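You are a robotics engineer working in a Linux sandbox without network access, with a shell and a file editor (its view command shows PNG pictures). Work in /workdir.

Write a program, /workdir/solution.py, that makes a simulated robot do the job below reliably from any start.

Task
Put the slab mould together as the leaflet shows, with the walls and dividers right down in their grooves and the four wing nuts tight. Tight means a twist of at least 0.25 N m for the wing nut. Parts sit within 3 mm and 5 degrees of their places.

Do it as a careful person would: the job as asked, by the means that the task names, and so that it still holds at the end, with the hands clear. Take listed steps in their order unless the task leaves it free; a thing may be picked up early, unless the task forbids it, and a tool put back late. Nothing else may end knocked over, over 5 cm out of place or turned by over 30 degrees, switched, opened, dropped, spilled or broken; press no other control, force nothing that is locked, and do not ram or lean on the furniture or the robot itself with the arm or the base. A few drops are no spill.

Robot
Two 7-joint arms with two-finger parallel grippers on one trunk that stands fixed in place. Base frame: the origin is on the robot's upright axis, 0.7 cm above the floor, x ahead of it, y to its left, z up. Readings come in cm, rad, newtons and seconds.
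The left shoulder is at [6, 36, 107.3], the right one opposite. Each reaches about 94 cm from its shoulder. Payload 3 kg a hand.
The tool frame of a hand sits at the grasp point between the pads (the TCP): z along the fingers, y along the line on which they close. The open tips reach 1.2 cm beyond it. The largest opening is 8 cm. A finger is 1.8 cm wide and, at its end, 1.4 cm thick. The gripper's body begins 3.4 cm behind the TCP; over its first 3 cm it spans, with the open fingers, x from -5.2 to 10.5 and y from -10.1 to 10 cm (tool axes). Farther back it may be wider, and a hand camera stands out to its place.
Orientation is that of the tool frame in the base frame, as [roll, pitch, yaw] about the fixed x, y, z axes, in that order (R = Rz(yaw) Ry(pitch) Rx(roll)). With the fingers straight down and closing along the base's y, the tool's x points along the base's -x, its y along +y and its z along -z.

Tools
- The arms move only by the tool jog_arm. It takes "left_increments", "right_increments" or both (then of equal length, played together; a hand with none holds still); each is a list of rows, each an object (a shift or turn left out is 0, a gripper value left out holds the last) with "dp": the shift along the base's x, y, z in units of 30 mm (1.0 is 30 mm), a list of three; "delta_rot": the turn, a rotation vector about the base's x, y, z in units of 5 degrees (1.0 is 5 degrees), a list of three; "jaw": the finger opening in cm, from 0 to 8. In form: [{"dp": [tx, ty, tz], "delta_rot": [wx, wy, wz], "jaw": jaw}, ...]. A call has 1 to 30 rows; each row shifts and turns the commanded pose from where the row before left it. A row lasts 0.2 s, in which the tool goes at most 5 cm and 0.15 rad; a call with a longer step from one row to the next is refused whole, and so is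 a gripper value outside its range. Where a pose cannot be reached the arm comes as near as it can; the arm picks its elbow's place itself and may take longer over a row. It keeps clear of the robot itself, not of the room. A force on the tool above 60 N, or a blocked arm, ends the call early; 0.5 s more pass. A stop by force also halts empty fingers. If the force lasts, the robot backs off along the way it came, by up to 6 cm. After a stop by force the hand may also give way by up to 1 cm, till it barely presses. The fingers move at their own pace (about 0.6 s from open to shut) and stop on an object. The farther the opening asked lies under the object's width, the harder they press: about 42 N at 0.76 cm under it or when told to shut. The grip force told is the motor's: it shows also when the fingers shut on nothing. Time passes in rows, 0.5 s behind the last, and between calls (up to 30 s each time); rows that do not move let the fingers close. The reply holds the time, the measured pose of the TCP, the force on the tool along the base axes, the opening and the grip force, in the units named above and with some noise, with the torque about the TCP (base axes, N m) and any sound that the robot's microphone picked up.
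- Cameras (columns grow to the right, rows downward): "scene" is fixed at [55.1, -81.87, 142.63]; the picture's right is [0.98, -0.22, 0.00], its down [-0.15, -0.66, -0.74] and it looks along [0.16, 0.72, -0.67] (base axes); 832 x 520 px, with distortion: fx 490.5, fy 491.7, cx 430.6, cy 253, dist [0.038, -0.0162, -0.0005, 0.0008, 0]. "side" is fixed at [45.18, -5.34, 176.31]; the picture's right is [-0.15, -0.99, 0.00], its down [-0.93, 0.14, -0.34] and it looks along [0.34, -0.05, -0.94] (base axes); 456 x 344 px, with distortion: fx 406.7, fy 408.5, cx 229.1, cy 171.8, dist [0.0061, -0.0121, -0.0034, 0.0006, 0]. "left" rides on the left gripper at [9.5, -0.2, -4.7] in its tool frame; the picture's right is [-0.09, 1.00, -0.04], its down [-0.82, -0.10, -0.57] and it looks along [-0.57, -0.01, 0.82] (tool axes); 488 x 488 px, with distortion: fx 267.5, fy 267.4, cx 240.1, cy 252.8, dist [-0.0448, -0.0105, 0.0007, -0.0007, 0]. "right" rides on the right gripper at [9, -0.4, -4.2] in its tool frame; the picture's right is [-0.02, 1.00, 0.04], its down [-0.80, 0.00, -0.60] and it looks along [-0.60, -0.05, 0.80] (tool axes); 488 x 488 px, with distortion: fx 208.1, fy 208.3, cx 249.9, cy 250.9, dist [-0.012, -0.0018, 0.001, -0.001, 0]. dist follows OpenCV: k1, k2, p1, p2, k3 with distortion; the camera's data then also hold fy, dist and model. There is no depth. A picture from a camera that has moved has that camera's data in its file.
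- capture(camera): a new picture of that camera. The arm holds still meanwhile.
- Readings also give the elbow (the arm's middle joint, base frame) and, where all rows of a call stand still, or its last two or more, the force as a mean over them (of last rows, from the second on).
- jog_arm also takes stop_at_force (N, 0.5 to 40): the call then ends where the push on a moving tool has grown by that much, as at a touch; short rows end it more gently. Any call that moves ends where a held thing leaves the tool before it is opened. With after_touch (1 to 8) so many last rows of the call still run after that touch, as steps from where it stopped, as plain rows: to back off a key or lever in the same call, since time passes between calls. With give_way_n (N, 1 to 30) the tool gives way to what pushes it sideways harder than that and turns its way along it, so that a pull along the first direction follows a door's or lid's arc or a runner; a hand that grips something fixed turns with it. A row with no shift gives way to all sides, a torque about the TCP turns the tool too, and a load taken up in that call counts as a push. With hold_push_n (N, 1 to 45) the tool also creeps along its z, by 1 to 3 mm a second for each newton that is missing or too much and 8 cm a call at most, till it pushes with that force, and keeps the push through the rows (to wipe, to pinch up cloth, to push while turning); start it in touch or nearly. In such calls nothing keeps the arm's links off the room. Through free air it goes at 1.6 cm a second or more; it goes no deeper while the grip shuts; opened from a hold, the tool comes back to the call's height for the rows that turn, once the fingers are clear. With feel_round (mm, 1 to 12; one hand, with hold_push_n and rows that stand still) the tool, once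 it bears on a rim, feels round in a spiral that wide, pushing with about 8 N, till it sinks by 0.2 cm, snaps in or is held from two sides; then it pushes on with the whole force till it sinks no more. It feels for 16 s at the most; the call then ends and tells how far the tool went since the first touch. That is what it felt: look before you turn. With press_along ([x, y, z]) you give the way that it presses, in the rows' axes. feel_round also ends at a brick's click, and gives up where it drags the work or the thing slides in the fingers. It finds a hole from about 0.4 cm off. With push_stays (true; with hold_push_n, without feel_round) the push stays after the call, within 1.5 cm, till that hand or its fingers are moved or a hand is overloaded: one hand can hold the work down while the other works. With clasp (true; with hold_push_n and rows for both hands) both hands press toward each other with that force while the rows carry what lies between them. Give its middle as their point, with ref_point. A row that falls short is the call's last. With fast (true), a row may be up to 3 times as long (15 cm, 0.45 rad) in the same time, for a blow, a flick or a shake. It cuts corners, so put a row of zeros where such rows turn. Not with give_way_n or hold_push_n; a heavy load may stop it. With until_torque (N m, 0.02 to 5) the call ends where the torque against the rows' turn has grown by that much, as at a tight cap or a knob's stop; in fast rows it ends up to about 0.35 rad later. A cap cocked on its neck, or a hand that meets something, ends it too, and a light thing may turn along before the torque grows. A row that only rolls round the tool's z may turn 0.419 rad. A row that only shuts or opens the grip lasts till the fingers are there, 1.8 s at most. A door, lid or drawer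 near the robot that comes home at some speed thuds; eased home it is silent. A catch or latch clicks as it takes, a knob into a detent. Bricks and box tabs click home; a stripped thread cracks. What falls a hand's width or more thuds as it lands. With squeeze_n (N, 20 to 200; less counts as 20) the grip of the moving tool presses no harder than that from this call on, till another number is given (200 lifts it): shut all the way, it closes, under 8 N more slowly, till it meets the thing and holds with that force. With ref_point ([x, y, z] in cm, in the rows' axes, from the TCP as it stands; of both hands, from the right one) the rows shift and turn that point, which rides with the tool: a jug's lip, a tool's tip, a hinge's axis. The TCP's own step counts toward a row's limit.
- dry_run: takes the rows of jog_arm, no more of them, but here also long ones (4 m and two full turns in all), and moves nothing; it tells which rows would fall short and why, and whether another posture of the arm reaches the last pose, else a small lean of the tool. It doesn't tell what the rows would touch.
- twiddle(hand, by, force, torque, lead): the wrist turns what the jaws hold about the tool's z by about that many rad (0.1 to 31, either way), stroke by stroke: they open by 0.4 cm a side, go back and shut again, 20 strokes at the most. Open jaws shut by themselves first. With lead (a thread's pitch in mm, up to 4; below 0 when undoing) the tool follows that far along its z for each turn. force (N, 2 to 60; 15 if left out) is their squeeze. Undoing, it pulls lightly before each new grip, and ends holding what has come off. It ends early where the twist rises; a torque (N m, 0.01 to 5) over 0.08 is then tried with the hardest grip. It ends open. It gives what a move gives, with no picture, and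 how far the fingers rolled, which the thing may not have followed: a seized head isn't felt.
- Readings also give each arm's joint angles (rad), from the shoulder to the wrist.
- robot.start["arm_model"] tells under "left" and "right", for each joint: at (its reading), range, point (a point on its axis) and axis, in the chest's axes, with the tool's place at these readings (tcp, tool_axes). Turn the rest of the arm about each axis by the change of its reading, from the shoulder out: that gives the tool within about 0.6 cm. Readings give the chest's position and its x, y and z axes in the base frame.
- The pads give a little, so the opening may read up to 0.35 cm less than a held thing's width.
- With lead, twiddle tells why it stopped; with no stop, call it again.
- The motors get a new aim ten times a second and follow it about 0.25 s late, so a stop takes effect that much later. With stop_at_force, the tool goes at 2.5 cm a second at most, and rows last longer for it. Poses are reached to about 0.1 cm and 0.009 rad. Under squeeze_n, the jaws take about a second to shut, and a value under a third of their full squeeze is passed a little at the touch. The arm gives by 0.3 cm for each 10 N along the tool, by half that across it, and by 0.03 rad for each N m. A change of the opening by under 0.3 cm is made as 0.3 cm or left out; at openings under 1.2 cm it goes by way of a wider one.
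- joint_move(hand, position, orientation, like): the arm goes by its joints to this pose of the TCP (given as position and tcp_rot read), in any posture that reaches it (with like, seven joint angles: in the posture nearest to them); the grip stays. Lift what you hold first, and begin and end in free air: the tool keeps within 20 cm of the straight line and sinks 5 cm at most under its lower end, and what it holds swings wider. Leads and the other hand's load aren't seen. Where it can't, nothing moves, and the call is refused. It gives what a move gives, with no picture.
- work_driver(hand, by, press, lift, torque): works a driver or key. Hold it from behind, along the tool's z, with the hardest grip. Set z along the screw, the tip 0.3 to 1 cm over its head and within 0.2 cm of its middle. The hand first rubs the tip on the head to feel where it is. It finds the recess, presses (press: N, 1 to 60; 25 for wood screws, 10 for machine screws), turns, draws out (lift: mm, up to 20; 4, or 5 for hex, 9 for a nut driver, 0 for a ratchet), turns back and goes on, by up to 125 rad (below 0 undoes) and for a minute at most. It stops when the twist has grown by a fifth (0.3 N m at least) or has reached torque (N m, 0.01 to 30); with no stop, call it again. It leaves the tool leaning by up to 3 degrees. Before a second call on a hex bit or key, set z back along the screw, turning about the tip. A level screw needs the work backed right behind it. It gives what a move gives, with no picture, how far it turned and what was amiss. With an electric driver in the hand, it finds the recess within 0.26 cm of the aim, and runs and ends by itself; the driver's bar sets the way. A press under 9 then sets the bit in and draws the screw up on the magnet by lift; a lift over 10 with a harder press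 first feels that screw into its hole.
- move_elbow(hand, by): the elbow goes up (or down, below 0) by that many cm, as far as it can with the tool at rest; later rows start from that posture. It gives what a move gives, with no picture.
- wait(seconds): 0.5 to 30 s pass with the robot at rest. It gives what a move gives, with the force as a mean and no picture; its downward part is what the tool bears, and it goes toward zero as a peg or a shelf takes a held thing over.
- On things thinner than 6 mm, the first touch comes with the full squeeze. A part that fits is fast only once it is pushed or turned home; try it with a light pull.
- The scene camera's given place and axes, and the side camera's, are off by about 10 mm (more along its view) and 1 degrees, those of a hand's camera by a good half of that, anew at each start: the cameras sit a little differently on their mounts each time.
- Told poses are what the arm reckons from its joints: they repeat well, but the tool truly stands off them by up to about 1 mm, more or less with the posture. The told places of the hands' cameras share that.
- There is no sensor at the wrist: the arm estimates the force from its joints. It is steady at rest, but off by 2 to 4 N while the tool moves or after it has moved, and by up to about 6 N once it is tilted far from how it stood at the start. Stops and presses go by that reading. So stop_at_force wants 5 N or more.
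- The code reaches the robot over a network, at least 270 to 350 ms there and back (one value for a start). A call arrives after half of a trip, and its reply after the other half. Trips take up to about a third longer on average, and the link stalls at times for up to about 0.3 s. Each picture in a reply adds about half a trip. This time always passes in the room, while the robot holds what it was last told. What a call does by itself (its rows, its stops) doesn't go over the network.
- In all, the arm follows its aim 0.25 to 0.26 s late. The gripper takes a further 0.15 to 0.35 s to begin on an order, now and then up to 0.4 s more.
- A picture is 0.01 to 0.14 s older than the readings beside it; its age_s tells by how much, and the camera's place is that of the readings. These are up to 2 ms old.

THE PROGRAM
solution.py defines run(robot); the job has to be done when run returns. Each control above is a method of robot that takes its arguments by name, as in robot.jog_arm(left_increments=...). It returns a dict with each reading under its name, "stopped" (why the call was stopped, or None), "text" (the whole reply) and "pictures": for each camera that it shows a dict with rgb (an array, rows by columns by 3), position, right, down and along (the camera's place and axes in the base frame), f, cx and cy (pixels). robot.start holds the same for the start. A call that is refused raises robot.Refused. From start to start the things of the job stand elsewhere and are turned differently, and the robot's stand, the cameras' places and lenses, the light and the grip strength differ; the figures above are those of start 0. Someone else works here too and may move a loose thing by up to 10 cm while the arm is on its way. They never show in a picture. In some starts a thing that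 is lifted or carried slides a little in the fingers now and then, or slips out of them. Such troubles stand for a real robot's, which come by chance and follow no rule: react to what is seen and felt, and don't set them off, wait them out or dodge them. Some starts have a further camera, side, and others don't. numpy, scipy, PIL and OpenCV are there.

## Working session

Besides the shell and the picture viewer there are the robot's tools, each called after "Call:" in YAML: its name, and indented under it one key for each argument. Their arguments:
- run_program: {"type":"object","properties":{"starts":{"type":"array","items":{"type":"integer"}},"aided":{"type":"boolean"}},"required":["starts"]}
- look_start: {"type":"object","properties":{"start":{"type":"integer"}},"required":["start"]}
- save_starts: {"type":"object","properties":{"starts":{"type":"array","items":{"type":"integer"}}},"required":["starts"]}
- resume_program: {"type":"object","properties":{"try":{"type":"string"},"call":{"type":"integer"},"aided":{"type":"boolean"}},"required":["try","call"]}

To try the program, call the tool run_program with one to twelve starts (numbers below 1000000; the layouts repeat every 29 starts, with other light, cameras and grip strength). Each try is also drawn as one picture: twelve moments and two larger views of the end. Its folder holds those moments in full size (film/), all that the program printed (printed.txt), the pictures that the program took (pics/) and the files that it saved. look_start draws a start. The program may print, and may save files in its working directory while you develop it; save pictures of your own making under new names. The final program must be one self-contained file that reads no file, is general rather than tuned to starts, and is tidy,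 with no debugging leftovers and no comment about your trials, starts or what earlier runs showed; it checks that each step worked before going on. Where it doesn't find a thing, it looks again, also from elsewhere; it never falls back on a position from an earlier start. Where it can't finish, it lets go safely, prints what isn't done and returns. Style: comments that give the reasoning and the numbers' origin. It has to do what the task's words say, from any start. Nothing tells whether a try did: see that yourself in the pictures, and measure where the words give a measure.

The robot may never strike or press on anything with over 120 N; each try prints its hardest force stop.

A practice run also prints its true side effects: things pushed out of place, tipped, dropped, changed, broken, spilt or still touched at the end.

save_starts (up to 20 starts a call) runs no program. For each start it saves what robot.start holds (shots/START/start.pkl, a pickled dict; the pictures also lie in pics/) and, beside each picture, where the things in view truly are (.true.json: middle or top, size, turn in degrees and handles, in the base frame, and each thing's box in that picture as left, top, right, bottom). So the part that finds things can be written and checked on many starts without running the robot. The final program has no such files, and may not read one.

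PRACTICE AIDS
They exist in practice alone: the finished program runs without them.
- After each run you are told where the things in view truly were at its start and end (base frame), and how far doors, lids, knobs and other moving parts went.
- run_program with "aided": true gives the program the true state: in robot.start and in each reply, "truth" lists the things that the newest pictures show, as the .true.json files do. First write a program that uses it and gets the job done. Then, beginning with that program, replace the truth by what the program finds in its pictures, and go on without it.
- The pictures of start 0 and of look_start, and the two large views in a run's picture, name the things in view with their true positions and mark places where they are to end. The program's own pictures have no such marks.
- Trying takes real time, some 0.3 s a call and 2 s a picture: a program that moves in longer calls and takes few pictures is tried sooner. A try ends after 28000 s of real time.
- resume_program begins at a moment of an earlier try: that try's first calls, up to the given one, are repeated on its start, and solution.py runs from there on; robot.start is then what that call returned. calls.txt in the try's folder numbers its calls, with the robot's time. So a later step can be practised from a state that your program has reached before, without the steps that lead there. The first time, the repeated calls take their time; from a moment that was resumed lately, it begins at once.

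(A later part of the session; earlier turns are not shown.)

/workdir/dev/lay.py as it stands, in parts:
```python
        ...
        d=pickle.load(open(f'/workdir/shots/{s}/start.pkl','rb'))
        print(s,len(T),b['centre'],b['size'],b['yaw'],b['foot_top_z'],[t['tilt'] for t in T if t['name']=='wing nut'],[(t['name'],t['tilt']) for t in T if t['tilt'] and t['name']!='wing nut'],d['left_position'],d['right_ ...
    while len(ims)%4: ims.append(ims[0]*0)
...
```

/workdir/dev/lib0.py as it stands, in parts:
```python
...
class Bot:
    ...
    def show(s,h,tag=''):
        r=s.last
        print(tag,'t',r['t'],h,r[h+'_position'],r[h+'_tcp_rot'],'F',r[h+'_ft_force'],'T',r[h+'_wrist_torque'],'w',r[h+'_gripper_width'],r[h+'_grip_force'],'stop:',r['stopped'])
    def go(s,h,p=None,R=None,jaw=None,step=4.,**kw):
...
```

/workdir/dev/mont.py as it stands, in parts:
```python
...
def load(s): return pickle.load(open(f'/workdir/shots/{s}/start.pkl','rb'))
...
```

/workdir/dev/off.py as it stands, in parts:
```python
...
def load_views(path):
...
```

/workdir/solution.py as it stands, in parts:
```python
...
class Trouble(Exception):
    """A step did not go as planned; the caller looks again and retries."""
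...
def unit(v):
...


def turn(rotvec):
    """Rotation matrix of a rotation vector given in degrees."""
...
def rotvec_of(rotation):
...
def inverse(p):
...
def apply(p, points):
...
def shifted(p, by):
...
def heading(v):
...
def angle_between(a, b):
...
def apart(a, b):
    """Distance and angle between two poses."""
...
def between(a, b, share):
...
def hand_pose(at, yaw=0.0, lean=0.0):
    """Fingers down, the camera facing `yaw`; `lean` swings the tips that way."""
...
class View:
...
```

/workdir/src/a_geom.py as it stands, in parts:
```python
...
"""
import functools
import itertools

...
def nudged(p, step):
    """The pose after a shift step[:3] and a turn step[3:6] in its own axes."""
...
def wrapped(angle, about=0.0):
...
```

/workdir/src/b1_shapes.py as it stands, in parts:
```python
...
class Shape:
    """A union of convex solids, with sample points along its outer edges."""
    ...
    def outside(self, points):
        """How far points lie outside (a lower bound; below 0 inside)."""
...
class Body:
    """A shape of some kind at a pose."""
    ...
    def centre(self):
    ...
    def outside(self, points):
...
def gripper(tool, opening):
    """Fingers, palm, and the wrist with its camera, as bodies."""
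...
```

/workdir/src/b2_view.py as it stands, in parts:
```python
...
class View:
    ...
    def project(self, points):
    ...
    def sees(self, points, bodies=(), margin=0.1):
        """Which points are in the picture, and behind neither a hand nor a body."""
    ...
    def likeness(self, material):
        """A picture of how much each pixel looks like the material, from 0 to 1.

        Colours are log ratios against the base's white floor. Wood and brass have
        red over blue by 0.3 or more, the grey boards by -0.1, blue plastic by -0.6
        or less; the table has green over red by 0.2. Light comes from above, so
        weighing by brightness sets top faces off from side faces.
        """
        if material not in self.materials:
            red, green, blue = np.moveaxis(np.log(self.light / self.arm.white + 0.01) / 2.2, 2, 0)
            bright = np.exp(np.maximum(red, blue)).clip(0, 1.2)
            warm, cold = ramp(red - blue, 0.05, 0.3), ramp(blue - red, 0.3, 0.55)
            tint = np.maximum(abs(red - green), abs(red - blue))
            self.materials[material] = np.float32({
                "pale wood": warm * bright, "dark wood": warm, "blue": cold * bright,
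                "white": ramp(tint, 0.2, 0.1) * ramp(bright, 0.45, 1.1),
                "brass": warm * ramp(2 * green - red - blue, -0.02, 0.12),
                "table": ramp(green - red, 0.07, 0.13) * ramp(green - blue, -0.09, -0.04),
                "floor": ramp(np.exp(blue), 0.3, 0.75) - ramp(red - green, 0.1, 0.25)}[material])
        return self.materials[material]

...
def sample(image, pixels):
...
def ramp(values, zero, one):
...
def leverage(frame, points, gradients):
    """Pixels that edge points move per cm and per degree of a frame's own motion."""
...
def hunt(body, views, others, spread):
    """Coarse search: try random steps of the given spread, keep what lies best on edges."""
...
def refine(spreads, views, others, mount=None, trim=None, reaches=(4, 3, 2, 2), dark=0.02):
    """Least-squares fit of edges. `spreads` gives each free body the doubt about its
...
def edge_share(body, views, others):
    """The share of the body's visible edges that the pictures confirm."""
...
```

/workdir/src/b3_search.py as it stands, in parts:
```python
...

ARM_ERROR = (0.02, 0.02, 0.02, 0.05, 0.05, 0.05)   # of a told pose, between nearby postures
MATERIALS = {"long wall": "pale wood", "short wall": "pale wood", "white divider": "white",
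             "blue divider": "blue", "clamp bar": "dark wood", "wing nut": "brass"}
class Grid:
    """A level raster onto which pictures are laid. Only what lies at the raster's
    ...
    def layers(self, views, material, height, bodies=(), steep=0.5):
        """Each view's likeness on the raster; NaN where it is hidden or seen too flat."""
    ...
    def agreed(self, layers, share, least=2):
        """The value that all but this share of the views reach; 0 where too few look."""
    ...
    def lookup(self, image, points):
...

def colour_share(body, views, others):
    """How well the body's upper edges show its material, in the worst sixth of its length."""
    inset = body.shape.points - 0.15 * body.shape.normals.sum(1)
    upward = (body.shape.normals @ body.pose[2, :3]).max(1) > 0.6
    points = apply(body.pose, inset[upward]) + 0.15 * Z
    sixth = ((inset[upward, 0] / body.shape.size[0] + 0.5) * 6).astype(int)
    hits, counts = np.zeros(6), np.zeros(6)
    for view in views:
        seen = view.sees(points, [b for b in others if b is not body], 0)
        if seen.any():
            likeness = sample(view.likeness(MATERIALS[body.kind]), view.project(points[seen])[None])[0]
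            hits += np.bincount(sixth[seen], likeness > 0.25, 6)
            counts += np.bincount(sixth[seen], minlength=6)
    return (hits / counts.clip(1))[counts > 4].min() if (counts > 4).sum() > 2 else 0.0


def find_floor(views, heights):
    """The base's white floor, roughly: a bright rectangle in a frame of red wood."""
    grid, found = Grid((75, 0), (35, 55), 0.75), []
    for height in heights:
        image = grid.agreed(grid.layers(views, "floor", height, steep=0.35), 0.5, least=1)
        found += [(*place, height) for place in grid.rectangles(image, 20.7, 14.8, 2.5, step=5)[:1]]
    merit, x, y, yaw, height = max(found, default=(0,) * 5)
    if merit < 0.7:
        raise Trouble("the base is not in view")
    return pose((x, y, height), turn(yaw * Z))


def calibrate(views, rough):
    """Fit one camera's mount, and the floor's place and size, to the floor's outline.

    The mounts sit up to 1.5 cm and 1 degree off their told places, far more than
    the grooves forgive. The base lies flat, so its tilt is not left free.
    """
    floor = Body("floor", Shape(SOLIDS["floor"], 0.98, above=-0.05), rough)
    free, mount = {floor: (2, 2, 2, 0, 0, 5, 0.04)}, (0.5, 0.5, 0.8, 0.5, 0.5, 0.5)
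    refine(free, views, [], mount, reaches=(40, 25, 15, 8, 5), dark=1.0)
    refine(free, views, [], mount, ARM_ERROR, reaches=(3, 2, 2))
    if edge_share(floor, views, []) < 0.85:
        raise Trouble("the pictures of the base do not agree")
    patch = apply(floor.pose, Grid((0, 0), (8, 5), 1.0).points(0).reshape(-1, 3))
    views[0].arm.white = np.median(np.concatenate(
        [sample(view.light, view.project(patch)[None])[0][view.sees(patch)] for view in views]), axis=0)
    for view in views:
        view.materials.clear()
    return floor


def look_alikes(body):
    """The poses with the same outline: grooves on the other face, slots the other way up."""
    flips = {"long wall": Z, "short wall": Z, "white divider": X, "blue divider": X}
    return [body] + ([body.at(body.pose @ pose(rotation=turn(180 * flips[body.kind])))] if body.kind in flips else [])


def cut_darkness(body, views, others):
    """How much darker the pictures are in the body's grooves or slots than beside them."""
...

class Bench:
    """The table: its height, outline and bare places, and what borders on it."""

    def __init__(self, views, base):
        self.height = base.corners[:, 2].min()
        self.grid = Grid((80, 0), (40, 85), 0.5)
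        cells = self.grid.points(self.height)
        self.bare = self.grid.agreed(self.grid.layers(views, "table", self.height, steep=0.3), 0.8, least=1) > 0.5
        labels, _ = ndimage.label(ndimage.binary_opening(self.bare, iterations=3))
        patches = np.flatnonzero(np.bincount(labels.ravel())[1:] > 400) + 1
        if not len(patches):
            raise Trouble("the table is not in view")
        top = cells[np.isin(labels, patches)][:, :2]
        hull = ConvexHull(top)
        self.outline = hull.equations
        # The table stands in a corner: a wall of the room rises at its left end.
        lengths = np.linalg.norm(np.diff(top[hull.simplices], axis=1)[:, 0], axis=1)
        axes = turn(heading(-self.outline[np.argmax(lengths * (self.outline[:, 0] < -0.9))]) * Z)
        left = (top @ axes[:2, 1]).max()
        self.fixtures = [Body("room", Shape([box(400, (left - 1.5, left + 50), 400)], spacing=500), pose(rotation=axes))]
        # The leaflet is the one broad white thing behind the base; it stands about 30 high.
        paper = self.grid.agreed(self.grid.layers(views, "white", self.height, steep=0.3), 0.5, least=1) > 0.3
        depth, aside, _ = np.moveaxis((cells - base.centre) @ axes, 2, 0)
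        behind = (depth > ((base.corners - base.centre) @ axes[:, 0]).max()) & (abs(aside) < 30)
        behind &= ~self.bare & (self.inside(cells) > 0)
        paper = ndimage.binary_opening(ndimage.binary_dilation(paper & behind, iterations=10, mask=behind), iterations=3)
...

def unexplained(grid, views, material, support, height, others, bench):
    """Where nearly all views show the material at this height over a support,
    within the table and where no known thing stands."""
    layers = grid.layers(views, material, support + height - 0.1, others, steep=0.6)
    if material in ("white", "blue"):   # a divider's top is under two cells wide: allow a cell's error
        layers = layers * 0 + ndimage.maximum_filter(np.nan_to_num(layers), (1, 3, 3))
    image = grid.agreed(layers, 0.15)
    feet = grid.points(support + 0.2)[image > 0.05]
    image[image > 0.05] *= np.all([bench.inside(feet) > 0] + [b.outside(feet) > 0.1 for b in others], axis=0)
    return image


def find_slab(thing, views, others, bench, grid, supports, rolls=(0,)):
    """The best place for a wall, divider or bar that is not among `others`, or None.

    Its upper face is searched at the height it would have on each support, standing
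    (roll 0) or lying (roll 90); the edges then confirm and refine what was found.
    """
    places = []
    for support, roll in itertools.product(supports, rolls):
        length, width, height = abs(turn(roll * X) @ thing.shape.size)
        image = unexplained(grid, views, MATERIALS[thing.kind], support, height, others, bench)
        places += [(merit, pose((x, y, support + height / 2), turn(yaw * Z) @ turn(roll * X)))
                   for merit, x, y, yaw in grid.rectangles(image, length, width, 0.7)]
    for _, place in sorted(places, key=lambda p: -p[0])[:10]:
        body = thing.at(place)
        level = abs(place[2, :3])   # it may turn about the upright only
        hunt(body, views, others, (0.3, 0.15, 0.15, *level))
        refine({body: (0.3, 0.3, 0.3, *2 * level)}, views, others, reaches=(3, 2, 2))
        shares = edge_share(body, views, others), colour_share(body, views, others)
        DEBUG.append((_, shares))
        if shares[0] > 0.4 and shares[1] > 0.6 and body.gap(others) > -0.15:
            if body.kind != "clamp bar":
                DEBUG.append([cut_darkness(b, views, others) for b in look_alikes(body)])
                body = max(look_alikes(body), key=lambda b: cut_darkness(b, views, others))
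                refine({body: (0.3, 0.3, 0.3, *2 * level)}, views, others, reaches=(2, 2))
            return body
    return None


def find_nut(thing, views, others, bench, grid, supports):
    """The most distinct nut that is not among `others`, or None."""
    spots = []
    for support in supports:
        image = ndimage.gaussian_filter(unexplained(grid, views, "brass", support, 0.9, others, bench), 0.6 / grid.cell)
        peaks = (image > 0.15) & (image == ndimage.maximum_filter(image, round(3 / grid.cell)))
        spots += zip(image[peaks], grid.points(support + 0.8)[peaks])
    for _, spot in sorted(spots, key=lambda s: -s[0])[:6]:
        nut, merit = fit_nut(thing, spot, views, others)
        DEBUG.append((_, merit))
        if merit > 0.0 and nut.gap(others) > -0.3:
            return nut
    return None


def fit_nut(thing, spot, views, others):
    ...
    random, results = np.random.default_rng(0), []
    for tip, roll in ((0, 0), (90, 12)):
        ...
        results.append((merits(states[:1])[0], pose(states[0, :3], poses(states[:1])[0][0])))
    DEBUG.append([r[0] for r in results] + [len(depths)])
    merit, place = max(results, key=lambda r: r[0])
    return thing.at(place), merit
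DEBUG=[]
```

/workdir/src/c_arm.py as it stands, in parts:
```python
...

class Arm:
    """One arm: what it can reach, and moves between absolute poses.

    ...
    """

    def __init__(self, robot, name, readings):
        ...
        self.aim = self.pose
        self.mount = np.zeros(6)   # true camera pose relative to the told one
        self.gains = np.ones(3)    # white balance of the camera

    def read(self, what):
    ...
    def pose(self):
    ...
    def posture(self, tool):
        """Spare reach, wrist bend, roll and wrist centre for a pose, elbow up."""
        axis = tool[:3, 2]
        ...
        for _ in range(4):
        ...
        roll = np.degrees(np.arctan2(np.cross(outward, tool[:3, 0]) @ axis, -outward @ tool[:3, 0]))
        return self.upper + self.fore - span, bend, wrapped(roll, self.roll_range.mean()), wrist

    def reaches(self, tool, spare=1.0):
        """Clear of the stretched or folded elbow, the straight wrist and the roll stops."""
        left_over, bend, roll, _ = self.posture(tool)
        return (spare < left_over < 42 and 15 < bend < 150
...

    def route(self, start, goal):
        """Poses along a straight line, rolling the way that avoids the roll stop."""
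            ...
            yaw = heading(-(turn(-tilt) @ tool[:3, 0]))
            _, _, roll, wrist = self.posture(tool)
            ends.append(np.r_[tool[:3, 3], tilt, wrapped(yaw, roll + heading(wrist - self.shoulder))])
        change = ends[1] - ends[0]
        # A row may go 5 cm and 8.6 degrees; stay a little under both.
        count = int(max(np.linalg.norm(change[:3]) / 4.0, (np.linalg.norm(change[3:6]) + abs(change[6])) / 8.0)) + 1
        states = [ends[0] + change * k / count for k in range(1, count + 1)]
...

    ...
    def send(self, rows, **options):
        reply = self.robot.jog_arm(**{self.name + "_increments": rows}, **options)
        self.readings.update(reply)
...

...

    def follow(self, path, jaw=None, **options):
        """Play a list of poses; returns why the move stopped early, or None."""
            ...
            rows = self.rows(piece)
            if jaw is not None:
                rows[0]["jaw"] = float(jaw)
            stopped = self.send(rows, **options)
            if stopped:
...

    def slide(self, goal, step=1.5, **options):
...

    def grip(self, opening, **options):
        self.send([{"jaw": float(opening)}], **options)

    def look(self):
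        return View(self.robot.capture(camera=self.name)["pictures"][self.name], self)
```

View /workdir/dev/v2.png

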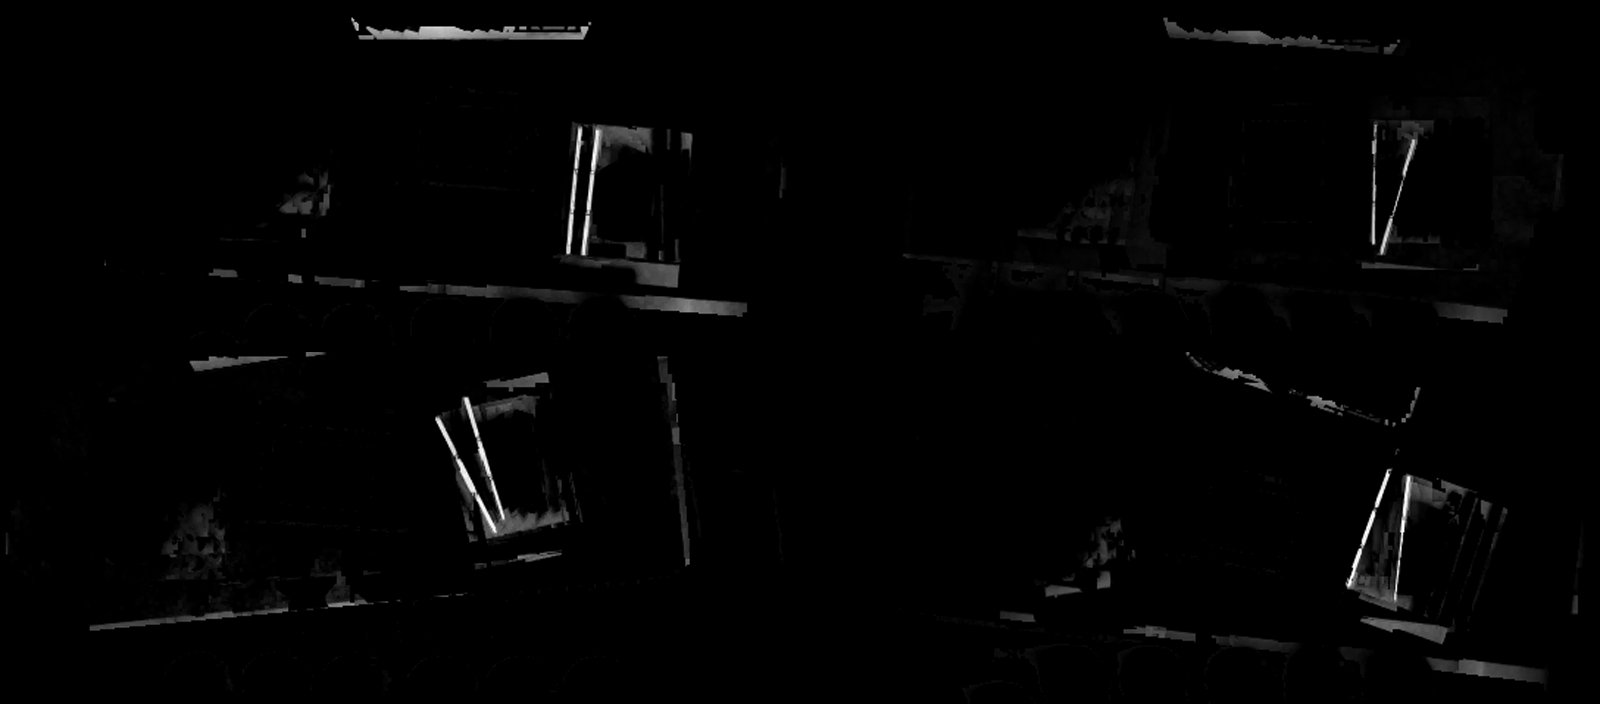

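```bash
cd /workdir && python3 - <<'E'
import sys; sys.path.insert(0,'dev')
from mont import load
import numpy as np
A=np.array([[*load(s)['left_position'],*load(s)['right_position'],*np.abs(load(s)['left_tcp_rot']),*np.abs(load(s)['right_tcp_rot'])] for s in range(29)]); print(A.min(0),A.max(0))
p='/workdir/src/c_arm.py'; s=open(p).read()
s=s.replace('''        self.mount = np.zeros(6)   # true camera pose relative to the told one
        self.gains = np.ones(3)    # white balance of the camera
''','''        self.eye = apply(inverse(self.pose), robot.start["pictures"][name]["position"])
        self.mount = np.zeros(6)       # true camera pose relative to the told one
        self.white = np.full(3, 0.6)   # how the camera shows white
        self.load = None               # the held body, posed in the tool frame
        self.other = None
''')
s=s.replace('''"""Spare reach, wrist bend, roll and wrist centre for a pose, elbow up."""''','''"""Spare reach, wrist bend, roll, wrist centre and forearm for a pose, elbow up."""''').replace("self.roll_range.mean()), wrist\n","self.roll_range.mean()), wrist, forearm\n")
s=s.replace('''    def reaches(self, tool, spare=1.0):''','''    def reaches(self, tool, spare=1.2):''').replace("left_over, bend, roll, _ = self.posture(tool)","left_over, bend, roll = self.posture(tool)[:3]").replace("_, _, roll, wrist = self.posture(tool)","roll, wrist = self.posture(tool)[2:4]")
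s=s.replace('''        # A row may go 5 cm and 8.6 degrees; stay a little under both.
        count = int(max(np.linalg.norm(change[:3]) / 4.0,''','''        count = int(max(np.linalg.norm(change[:3]) / STRIDE,''')
s=s.replace('''    def route(self''','''    def bodies(self, tool, opening=None):
        """The hand and what it holds, at this pose."""
        held = [self.load.at(tool @ self.load.pose)] if self.load else []
        return gripper(tool, self.opening if opening is None else opening) + held

    def balls(self, tool):
        """Centres of balls of LINK_RADIUS that cover the wrist and the forearm."""
        wrist, forearm = self.posture(tool)[3:]
        return np.vstack([apply(tool, np.outer((-17, -24), Z)), wrist - np.outer(range(0, 40, 8), forearm)])

    def room(self, tool, other_tool):
        """Distance to the other arm, counted up to 6."""
        mine, its = self.balls(tool), self.other.balls(other_tool)
        least = np.linalg.norm(mine[:, None] - its, axis=2).min() - 2 * LINK_RADIUS
        if np.linalg.norm(tool[:3, 3] - other_tool[:3, 3]) < 36:
            hand, other_hand = self.bodies(tool), self.other.bodies(other_tool)
            least = min(least, *(b.gap(other_hand, 6.0) for b in hand),
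                        *(b.outside(its).min() - LINK_RADIUS for b in hand),
                        *(b.outside(mine).min() - LINK_RADIUS for b in other_hand))
        return min(least, 6.0)

    def route(self''')
s=s.replace('''        return View(self.robot.capture(camera=self.name)["pictures"][self.name], self)''','''        hands = gripper(self.pose, self.opening)[:2] + gripper(self.other.pose, self.other.opening)
        return View(self.robot.capture(camera=self.name)["pictures"][self.name], self, hands)

    def watching(self, target, yaw, dip, distance):
        """The pose that looks at a target along `yaw`, `dip` below level. The part of
        the picture that the fingers leave free lies about 24 degrees off the tool's axis."""
        tool = hand_pose((0, 0, 0), yaw, 90 - dip - 24)
        return shifted(tool, target - distance * (turn(yaw * Z) @ turn(dip * Y))[:, 0] - apply(tool, self.eye))''')
s=s.replace('''class Arm:''','''STRIDE = 2.4        # cm a row: slow enough that an unforeseen knock stays under 120 N
LINK_RADIUS = 7.0


class Arm:''')
open(p,'w').write(s)

p='/workdir/src/b3_search.py'; s=open(p).read()
i=s.index('    for _, place in sorted(places, key=lambda p: -p[0])[:10]:'); j=s.index('def find_nut(')
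s=s[:i]+'''    best, best_merit = None, 0.0
    for merit, place in sorted(places, key=lambda p: -p[0])[:10]:
        if merit * 0.9 > best_merit:
            body = thing.at(place)
            hunt(body, views, others, resting(body, 0.25, 1.0))
            refine({body: resting(body)}, views, others, reaches=(3, 2, 2))
            edges, colour = edge_share(body, views, others), colour_share(body, views, others)
            if edges > 0.4 and colour > 0.5 and merit * edges * colour > best_merit and body.gap(others) > -0.15:
                best, best_merit = body, merit * edges * colour
    if best and best.kind != "clamp bar":
        best = max(look_alikes(best), key=lambda b: cut_darkness(b, views, others))
        refine({best: resting(best)}, views, others, reaches=(2, 2))
    return best


'''+s[j:]
s=s.replace('''def look_alikes(''','''def resting(body, shift=0.3, spin=2.0):
    """The spread for a fit in which a body may shift, but turn about the upright only."""
    return (shift, shift, shift, *spin * abs(body.pose[2, :3]))


def look_alikes(''')
s=s.replace("        DEBUG.append((_, merit))\n","").replace("    DEBUG.append([r[0] for r in results] + [len(depths)])\n","").replace("DEBUG=[]\n","")
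open(p,'w').write(s)
E
cat > src/d_scene.py <<'E'


# --------------------------------------------------------------------------
# What stands where, and moving among it
# --------------------------------------------------------------------------

KIT = {"long wall": 2, "short wall": 2, "white divider": 2, "blue divider": 2, "clamp bar": 2, "wing nut": 4}
BOARD = 1.3   # the boards on which the parts are laid out raise them by this much


class Scene:
    """Both arms and everything known about the table."""

    def __init__(self, robot):
        self.robot, readings = robot, dict(robot.start)
        self.arms = left, right = Arm(robot, "left", readings), Arm(robot, "right", readings)
        left.other, right.other = right, left
        self.bench = self.mould = None
        self.fixtures, self.loose, self.placed = [], [], []
        self.shapes = {}

    def things(self, but=()):
        return [b for b in self.fixtures + [self.mould] + self.loose if b is not None and b not in but]

    def clearance(self, arm, tool, opening=None, but=(), enough=2.0):
        things = self.things(but)
        return min([body.gap(things, enough) for body in arm.bodies(tool, opening)]
                   + [thing.outside(arm.balls(tool)).min() - LINK_RADIUS for thing in things])

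    def way(self, arm, start, goal, opening=None):
        """A free path: up as far as needed, across and down again; or None."""
        level = max(start[2, 3], goal[2, 3])
        for height in (-np.inf, *(level + np.arange(0, 17, 2))):
            up, over = (shifted(p, max(0, height - p[2, 3]) * Z) for p in (start, goal))
            across = [up] + arm.route(up, over)
            checked = across[::-1] + [between(a, b, 0.5) for a, b in zip(across, across[1:])]
            if (all(arm.reaches(p, 0.6) for p in across)
                    and all(self.clearance(arm, p, opening, enough=1.5) >= 1.5 for p in checked)):
                # The corners come twice, so that the lagging arm does not cut them.
                return arm.route(start, up) + across + [over] + arm.route(over, goal)
        return None

    def travel(self, arm, goal, opening=None):
        arm.aim = arm.pose
        path = self.way(arm, arm.aim, goal, max(arm.opening, opening or 0))
        if path is None:
            raise Trouble(f"no free way for the {arm.name} hand")
        if min(arm.room(p, arm.other.pose) for p in path) < min(3.0, arm.room(arm.pose, arm.other.pose) - 0.5):
            if apart(arm.other.pose, self.rest(arm.other))[0] < 2 or apart(goal, self.rest(arm))[0] < 2:
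                raise Trouble("the arms are in each other's way")
            self.park(arm.other)
        # The fingers change their opening only once the hand is up in the free.
        top = max(range(len(path)), key=lambda k: path[k][2, 3] > max(p[2, 3] for p in path) - 0.01)
        stopped = arm.follow(path, jaw=opening, jaw_row=top)
        if stopped or apart(arm.pose, goal)[0] > 1.0:
            raise Trouble(f"the {arm.name} hand did not arrive: {stopped}")
        arm.aim = arm.pose

    def rest(self, arm):
        """A pose out of the other arm's way: near the trunk, as far out as the room allows."""
        for out in (50, 45, 40) if self.bench else ():
            tool = hand_pose((45, arm.side * out, arm.shoulder[2] - 8))
            if self.fixtures[0].outside(apply(tool, box(20, 22, (-25, 0)))).min() > 3:
                return tool
        return hand_pose((47, arm.side * 34, arm.shoulder[2] - 8))

    def park(self, arm):
        if apart(arm.pose, self.rest(arm))[0] > 2:
            self.travel(arm, self.rest(arm))

    def look_at(self, arm, sights):
        """Pictures for (target, yaw, dip, distance) sights, each from as near that
        pose as the arm safely gets; one that it can't get near is left out."""
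        views = []
        for sight in sights:
            wanted = arm.watching(*sight)
            home = unit((self.rest(arm)[:3, 3] * (1.3, 0.6, 1) - wanted[:3, 3]) * (1, 1, 0.5))
            for tool in (shifted(wanted, back * home) for back in range(16)):
                if arm.reaches(tool, 1.5) and self.clearance(arm, tool, 8) >= 2 and self.way(arm, arm.pose, tool, 8):
                    self.travel(arm, tool, 8)
                    views.append(arm.look())
                    break
        return views

    def find_base(self):
        """Find the base and, on its floor, the kit's size and both cameras' true mounts."""
        left, right = self.arms
        hands = left.shoulder[2] - 8
        views = {left: [], right: []}
        self.park(right)
        for asides in ((18, 2), (28, 10, -6)):
            views[left] += self.look_at(left, [((75, y, hands - 26), 0, 62, 36) for y in asides])
            rough = find_floor(views[left], np.arange(hands - 38, hands - 12, 2.0))
            if rough is not None:
                break
        else:
            raise Trouble("the base was not found")
        # Until the parts are known, keep above the studs, the highest thing of the kit.
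        self.fixtures = [Body("ceiling", Shape([box(200, 200, (-9, STUD_TOP))], spacing=500), rough)]
        floors = []
        for arm in self.arms:
            # The mount shows only against changes of the hand's yaw, lean and distance.
            sights = [(rough[:3, 3], arm.side * yaw, dip, distance) for yaw, dip, distance in
                      ((40, 55, 25), (0, 33, 27), (-30, 60, 20), (-40, 88, 25), (-90, 40, 25), (-140, 65, 27))]
            views[arm] += self.look_at(arm, sights)
            floors.append(calibrate(views[arm], floors[0].pose if floors else rough))
            self.park(arm)
        scale = np.mean([floor.shape.scale for floor in floors])
        self.shapes = {kind: Shape(SOLIDS[kind], scale, 0.25 if kind == "wing nut" else 0.5) for kind in SIZES}
        self.mould = Body("base", self.shapes["base"], between(floors[0].pose, floors[1].pose, 0.5))
        return views[left] + views[right]

    def sweep(self, arm, asides):
        """Pictures of one half of the table, from its front and from over its middle."""
        front, across = self.bench.axes[:, 0], self.bench.axes[:, 1] * arm.side
        spots = [self.bench.middle + aside * across for aside in asides]
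        views = self.look_at(arm, [(spot - 9 * front, 0, 68, 30) for spot in spots]
                             + [(spot + 2 * front, 180, 85, 26) for spot in spots[::-1]])
        self.park(arm)
        return views

    def survey(self):
        views = self.find_base()
        self.bench = Bench(views, self.mould)
        self.fixtures = self.bench.fixtures
        swept = [view for arm in self.arms for view in self.sweep(arm, (17, 28, 39))]
        self.bench = Bench(views + swept, self.mould)
        self.fixtures = self.bench.fixtures
        self.find_missing(swept, Grid((72, 0), (32, 72), 0.25))

    def missing(self):
        known = [b.kind for b in self.loose + self.placed + [arm.load for arm in self.arms if arm.load]]
        return [kind for kind, count in KIT.items() for _ in range(count - known.count(kind))]

    def find_missing(self, views, grid):
        supports = self.bench.height + np.array([0, BOARD])
        for kind in self.missing():
            finder = find_nut if kind == "wing nut" else find_slab
            found = finder(Body(kind, self.shapes[kind], None), views, self.things(), self.bench, grid, supports)
            if found:
                self.loose.append(found)
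E
python3 - <<'E'
p='/workdir/src/b3_search.py'; s=open(p).read()
s=s.replace('''    if merit < 0.7:
        raise Trouble("the base is not in view")
    return pose((x, y, height), turn(yaw * Z))''','''    return pose((x, y, height), turn(yaw * Z)) if merit > 0.7 else None''')
s=s.replace('''        axes = turn(heading(''','''        self.middle = np.array([*base.centre[:2], self.height])
        self.axes = axes = turn(heading(''')
open(p,'w').write(s)
E
cat > dev/wrap.py <<'E'


# ---- development wrapper (not part of the final program)
import pickle as _pickle, time as _time, traceback as _tb
np.set_printoptions(suppress=True,precision=2,linewidth=220)
SH=[]; LOG=[]; NOTES={}; _RD=[None]
def log(*a):
    LOG.append('%6.1f '%(_RD[0]['t'] if _RD[0] else 0)+' '.join('%.2f'%x if isinstance(x,(float,np.floating)) else str(x) for x in a))
def pp(T): return '%s y%.0f tilt%.0f'%(T[:3,3].round(1),heading(-T[:3,0]),angle_between(T[:3,2],-Z))
_vinit=View.__init__
def _vi(s,pic,arm,hands):
    _vinit(s,pic,arm,hands)
    p={k:v for k,v in pic.items() if k!='rgb'}
    p.update(cam=arm.name,tcp=arm.pose[:3,3],R=arm.pose[:3,:3],jaw=arm.opening,other=(arm.other.pose,arm.other.opening),t=arm.readings['t'],png=cv2.imencode('.png',pic['rgb'])[1])
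    s.index=len(SH); SH.append(p)
View.__init__=_vi
_send=Arm.send
def _sd(s,rows,**o):
    _RD[0]=s.readings
    st=_send(s,rows,**o)
    snd=[l for l in s.readings.get('text','').split('\n') if 'sound' in l.lower() or 'heard' in l.lower() or 'short' in l.lower()]
    if st or snd: log('  STOP',s.name,str(st)[:130],s.read('ft_force'),str(snd)[:200] if snd else '')
    return st
Arm.send=_sd
def dump(J):
    NOTES['arms']={a.name:(a.mount,a.white) for a in J.arms}
    _pickle.dump((SH,NOTES),open('shots.pkl','wb')); open('log.txt','w').write('\n'.join(LOG)+'\n')
def snap(J): return dict(mould=J.mould.pose.copy(),scale=J.mould.shape.scale,loose=[(b.kind,b.pose.copy()) for b in J.loose],n=len(SH))
E
cat > dev/collect2.py <<'E'
def run(robot):
    J=Scene(robot)
    try:
        J.survey(); NOTES['survey']=snap(J); log('missing',J.missing())
        a=J.left; J.travel(a,hand_pose((66,10,95),30,10)); T0=a.pose
        for k in range(8):
            a.follow([pose(a.aim[:3,3]+[.02,.03,0],turn(.1*Z)@a.aim[:3,:3])]); log(a.pose[:3,3]-T0[:3,3],rotvec_of(a.pose[:3,:3]@T0[:3,:3].T))
    except Exception: log(_tb.format_exc())
    dump(J)
E
cat src/*.py dev/wrap.py dev/collect2.py > solution.py; python3 -c "import solution"
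```

```text
[ 45.53   12.92   98.89   35.72  -65.68   97.93    3.138   0.      3.133
   3.138   0.      3.14 ] [ 6.6150e+01  3.6490e+01  1.0718e+02  6.7290e+01 -1.2620e+01  1.1023e+02
  3.1420e+00  3.0000e-03  3.1420e+00  3.1420e+00  2.0000e-03  3.1420e+00]
```

Call:
run_program:
  starts: [16]

```text
start 16: the program ran to its end; ended at 130 s after 55 calls; force stops 0; side effects: none; picture: runs/011_start16/film.png
truly, at the start (base frame, cm): slab mould base middle [73.0, -9.1, 77.7], turned 78.0 degrees; long mould wall middle [75.6, 28.8, 76.6], turned -172.0 degrees; short mould wall middle [82.8, 19.6, 76.6], turned -172.0 degrees; long white divider middle [71.8, -28.8, 76.2], turned 160.0 degrees; short blue divider middle [67.8, -38.4, 76.2], turned 160.0 degrees; clamp bar middle [66.0, -44.8, 74.5], turned -17.0 degrees; long mould wall middle [76.3, 24.0, 76.6], turned -172.0 degrees; short mould wall middle [83.4, 14.9, 76.6], turned 8.0 degrees; long white divider middle [70.2, -34.5, 76.2], turned -6.0 degrees; short blue divider middle [67.1, -40.6, 76.2], turned 156.0 degrees; clamp bar middle [64.5, -50.3, 74.5], turned 162.0 degrees; wing nut middle [70.1, 19.3, 74.9], turned -83.0 degrees; wing nut middle [67.7, 10.6, 74.6], turned 121.0 degrees; wing nut middle [67.3, 15.1, 74.9], turned 13.0 degrees; wing nut middle [60.0, 13.7, 73.8], turned 177.0 degrees; wall board middle [76.7, 21.2, 74.2], turned -82.0 degrees
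truly, at the end (base frame, cm): slab mould base middle [73.0, -9.1, 77.7], turned 78.0 degrees; long mould wall middle [75.6, 28.8, 76.6], turned -172.0 degrees; short mould wall middle [82.8, 19.6, 76.6], turned -172.0 degrees; long white divider middle [71.8, -28.8, 76.2], turned 160.0 degrees; short blue divider middle [67.8, -38.4, 76.2], turned 160.0 degrees; clamp bar middle [66.0, -44.8, 74.5], turned -17.0 degrees; long mould wall middle [76.3, 24.0, 76.6], turned -172.0 degrees; short mould wall middle [83.4, 14.9, 76.6], turned 8.0 degrees; long white divider middle [70.2, -34.5, 76.2], turned -6.0 degrees; short blue divider middle [67.1, -40.6, 76.2], turned 156.0 degrees; clamp bar middle [64.5, -50.3, 74.5], turned 162.0 degrees; wing nut middle [70.1, 19.3, 74.9], turned -83.0 degrees; wing nut middle [67.7, 10.6, 74.6], turned 121.0 degrees; wing nut middle [67.3, 15.1, 74.9], turned 13.0 degrees; wing nut middle [60.0, 13.7, 73.8], turned 177.0 degrees; divider board middle [67.3, -39.9, 74.2], turned -110.0 degrees
```

```bash
cd /workdir && cat $(ls -d runs/* | tail -1)/log.txt
```

```text
 129.5 missing []
 129.5 Traceback (most recent call last):
  File "solution.py", line 1086, in run
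    a=J.left; J.travel(a,hand_pose((66,10,95),30,10)); T0=a.pose
      ^^^^^^
AttributeError: 'Scene' object has no attribute 'left'
```

```bash
cd /workdir && python3 - <<'E'
p='/workdir/src/c_arm.py'; s=open(p).read()
s=s.replace('''    def follow(self, path, jaw=None, **options):''','''    def follow(self, path, jaw=None, jaw_row=0, **options):''').replace('''            if jaw is not None:
                rows[0]["jaw"] = float(jaw)
''','''            if jaw is not None and first <= jaw_row < first + 30:
                rows[jaw_row - first]["jaw"] = float(jaw)
''')
s=s.replace('''    def grip(self''','''    def settle(self, goal):
        """Go to a nearby pose in free air as exactly as the arm can."""
        for _ in range(3):
            self.aim = self.pose
            if self.slide(goal, 0.7):
                raise Trouble(f"the {self.name} hand was stopped")
            if np.all(np.less(apart(self.pose, goal), (0.06, 0.3))):
                break
        self.aim = self.pose

    def lower(self, depth, step=0.4, force=6.0):
        """Go straight down till something is touched; returns how much of the way is left."""
        goal = shifted(self.aim, -depth * Z)
        self.slide(goal, step, stop_at_force=force)
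        return self.pose[2, 3] - goal[2, 3]

    def lift(self, height):
        return self.slide(shifted(self.aim, height * Z), 1.0)

    def force(self):
        """The force on the tool at rest."""
        self.send([{}] * 2)
        return self.read("ft_force")

    def grip(self''')
s=s.replace('''        return View(self.robot.capture(camera=self.name)["pictures"][self.name], self, hands)
''','''        return View(self.robot.capture(camera=self.name)["pictures"][self.name], self, hands)

    def imagine(self, tool, other_tool):
        """The view, without its picture, that the camera would have at this pose."""
        view = copy.copy(self.camera)
        view.told, view.hands = tool @ self.camera.told, gripper(tool, 8)[:2] + gripper(other_tool, 2)
        return view
''').replace('''        self.eye = apply(inverse(self.pose), robot.start["pictures"][name]["position"])
''','''        self.camera = View(robot.start["pictures"][name], self, [])
        self.camera.told = inverse(self.pose) @ self.camera.told
''').replace("apply(tool, self.eye)","apply(tool, self.camera.told[:3, 3])")
open(p,'w').write(s)

p='/workdir/src/a_geom.py'; s=open(p).read()
s=s.replace("import functools\n","import collections\nimport copy\nimport functools\n")
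open(p,'w').write(s)

p='/workdir/src/b2_view.py'; s=open(p).read()
s=s.replace('''            self.materials[material] = np.float32({''','''            slope = ndimage.gaussian_gradient_magnitude(green, 1.5) + ndimage.gaussian_gradient_magnitude(tint, 1.5)
            self.materials[material] = np.float32({
                "plain": ramp(slope, 0.05, 0.03) * (1 - warm) * (1 - cold),''')
open(p,'w').write(s)

p='/workdir/src/b3_search.py'; s=open(p).read()
i=s.index('class Bench:'); j=s.index('def unexplained(')
s=s[:i]+'''def prism(kind, outline, low, high, spacing=2.0):
    """An upright body over the convex hull of an outline."""
    outline = np.asarray(outline, float)
    corners = [(*corner, z) for corner in outline[ConvexHull(outline).vertices] for z in (low, high)]
    return Body(kind, Shape([corners], spacing=spacing), pose())


class Bench:
    """The table: its height and outline, the room's wall, the leaflet and the boards."""

    def __init__(self, views, base):
        self.height = base.corners[:, 2].min()
        self.middle = np.array([*base.centre[:2], self.height])
        self.grid = Grid((80, 0), (40, 85), 0.5)
        cells, bare = self.grid.points(self.height), self.shows("table", views, 0.8) > 0.5
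        labels, _ = ndimage.label(ndimage.binary_opening(bare, iterations=3))
        top = cells[(labels > 0) & (np.bincount(labels.ravel())[labels] > 400)][:, :2]
        if not len(top):
            raise Trouble("the table is not in view")
        hull = ConvexHull(top)
        self.outline = hull.equations
        lengths = np.linalg.norm(np.diff(top[hull.simplices], axis=1)[:, 0], axis=1)
        self.axes = turn(heading(-self.outline[np.argmax(lengths * (self.outline[:, 0] < -0.9))]) * Z)
        # The table stands in a corner: a wall of the room rises at its left end.
        left = (top @ self.axes[:2, 1]).max()
        self.room = Body("room", Shape([box(400, (left - 1, left + 50), 400)], spacing=500), pose(rotation=self.axes))
        # Supports are modelled a little low, so that what rests on them is clear of them.
        corners = cv2.boxPoints(cv2.minAreaRect(np.float32(top)))
        self.fixtures = [self.room, prism("table", corners, self.height - 3, self.height - 0.4, 500)]
        # The leaflet is the one broad white thing behind the base; it stands about 30 high.
        depth, aside, _ = np.moveaxis((cells - base.centre) @ self.axes, 2, 0)
        behind = (depth > ((base.corners - base.centre) @ self.axes[:, 0]).max()) & (abs(aside) < 30)
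        behind &= ~bare & (self.inside(cells) > 0)
        paper = ndimage.binary_dilation(behind & (self.shows("white", views, 0.5) > 0.3), iterations=10, mask=behind)
        labels, count = ndimage.label(ndimage.binary_opening(paper, iterations=3))
        if count:
            foot = cells[labels == np.bincount(labels[labels > 0]).argmax()][:, :2]
            self.fixtures.append(prism("leaflet", foot, self.height, self.height + 30))

    def shows(self, material, views, share):
        return self.grid.agreed(self.grid.layers(views, material, self.height, steep=0.3), share, least=1)

    def inside(self, points):
        """How far points lie within the table's outline."""
        return -(points[..., :2] @ self.outline[:, :2].T + self.outline[:, 2]).max(-1)

    def boards(self, views, mould):
        """The broad things besides mould and leaflet that cover the table."""
        cells = self.grid.points(self.height + 0.5)
        covered = self.grid.agreed(1 - self.grid.layers(views, "table", self.height + BOARD - 0.3), 0.2) > 0.5
        covered &= self.inside(cells) > 0
        for body in self.fixtures + [mould]:
            covered[covered] = body.outside(cells[covered]) > 0.7
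        labels, count = ndimage.label(ndimage.binary_opening(covered, np.ones((9, 9))))
        outlines = [np.float32(cells[labels == k + 1][:, :2]) for k in range(count)]
        return [prism("board", cv2.boxPoints(cv2.minAreaRect(outline)), self.height, self.height + BOARD - 0.4, 0.5)
                for outline in outlines if len(outline) > 800]


'''+s[j:]
s=s.replace("ARM_ERROR = (","BOARD = 1.3   # the boards on which the parts are laid out raise them by this much\nARM_ERROR = (")
i=s.index('def colour_share('); j=s.index('def find_floor(')
s=s[:i]+'''def colour_share(body, views, others, unseen=0.0):
    """How well the body's upper faces show its material, in the worst stretch of its length."""
    upward = (body.shape.normals @ body.pose[2, :3]).max(1) > 0.6
    inset = (body.shape.points - 0.15 * body.shape.normals.sum(1))[upward]
    points = apply(body.pose, inset) + 0.1 * Z
    stretches = int(body.shape.size[0] / 4) + 1
    stretch = ((inset[:, 0] / body.shape.size[0] + 0.5) * stretches).astype(int)
    hits, counts = np.zeros((2, stretches))
    for view in views:
        seen = view.sees(points, [b for b in others if b is not body], 0) & (unit(view.pose[:3, 3] - points)[:, 2] > 0.4)
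        if seen.any():
            likeness = sample(view.likeness(MATERIALS[body.kind]), view.project(points[seen])[None])[0]
            hits += np.bincount(stretch[seen], likeness > 0.25, stretches)
            counts += np.bincount(stretch[seen], minlength=stretches)
    return (hits / counts.clip(1))[counts > 6].min() if (counts > 6).mean() > 0.4 else unseen


'''+s[j:]
open(p,'w').write(s)

p='/workdir/src/d_scene.py'; s=open(p).read()
s=s.replace("BOARD = 1.3   # the boards on which the parts are laid out raise them by this much\n","")
s=s.replace("self.fixtures, self.loose, self.placed = [], [], []","self.fixtures, self.boards, self.loose = [], [], []\n        self.placed = []   # parts that are in, posed in the mould's frame")
s=s.replace("self.fixtures + [self.mould] + self.loose","self.fixtures + self.boards + [self.mould] + self.loose").replace("self.fixtures[0].outside","self.bench.room.outside")
i=s.index('    def survey(self)')
s=s[:i]+'''    def survey(self):
        views = self.find_base()
        self.bench = Bench(views, self.mould)
        self.fixtures = self.fixtures + self.bench.fixtures
        swept = [view for arm in self.arms for view in self.sweep(arm, (17, 28, 39))]
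        self.bench = Bench(views + swept, self.mould)
        self.fixtures, self.boards = self.bench.fixtures, self.bench.boards(swept, self.mould)
        self.update(swept)

    def missing(self):
        known = [b.kind for b in self.loose + self.placed + [arm.load for arm in self.arms if arm.load]]
        return [kind for kind, count in KIT.items() for _ in range(count - known.count(kind))]

    def update(self, views):
        """Forget the parts that these pictures show gone, and search for all that are missing."""
        log('update',[(b.kind[:7],round(float(colour_share(b, views, self.things(), unseen=9)),2)) for b in self.loose]) #D
        self.loose = [b for b in self.loose if colour_share(b, views, self.things(), unseen=1.0) > 0.4]
        grid, supports = Grid((72, 0), (32, 72), 0.25), self.bench.height + np.array([0, BOARD])
        for kind in self.missing():
            finder = find_nut if kind == "wing nut" else find_slab
            found = finder(Body(kind, self.shapes[kind], None), views, self.things(), self.bench, grid, supports)
            log('  found',kind,found and (found.centre.round(2),round(heading(found.pose[:3,0])),found.pose[2,:3])) #D
            if found:
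                self.loose.append(found)

    def search_table(self):
        """Look the whole table over again."""
        views = [view for arm in self.arms for view in self.sweep(arm, (5, 17, 29, 41))]
        self.locate_mould(views)
        self.boards = self.bench.boards(views, self.mould)
        self.update(views)

    def locate_mould(self, views, others=()):
        """The mould stands loose on the table, so it is measured anew whenever it matters."""
        others = self.loose + list(others)
        for wide in (False, True):
            mould = self.mould.at(self.mould.pose)
            if wide:
                mould.pose = find_mould(mould, views, others)
            hunt(mould, views, others, (0.5, 0.5, 0, 0, 0, 2))
            refine({mould: (0.3, 0.3, 0.05, 0, 0, 1)}, views, others, trim=ARM_ERROR)
            log('mould',(inverse(self.mould.pose)@mould.pose)[:3,3],edge_share(mould, views, others)) #D
            if edge_share(mould, views, others) > 0.5:
                self.mould.pose = mould.pose
                return
        raise Trouble("the mould is not where it was")

    def inspect(self, arm, part):
        """Look at a part from near by; returns the pictures."""
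        yaw = wrapped(2 * heading(part.pose[:3, 0])) / 2
        if part.kind == "wing nut":
            sights = [(part.centre, arm.side * way, dip, 18) for way, dip in ((30, 60), (-30, 85), (-100, 60))]
        else:
            distance = 12 + 0.45 * part.shape.size[0]
            sights = [(part.centre, yaw + arm.side * way, dip, distance) for way, dip in ((0, 62), (-90, 92), (-90, 66))]
        views = self.look_at(arm, sights)
        self.update(views)
        if part in self.loose and len(views) > 1:
            others = self.things(but=[part])
            if part.kind == "wing nut":
                found, merit = fit_nut(part, part.centre, views, others)
                log('nut fit',merit,merit>0 and (found.centre-part.centre,found.pose[2,:3])) #D
                part.pose = found.pose if merit > 0 else part.pose
            else:
                _b=part.pose #D
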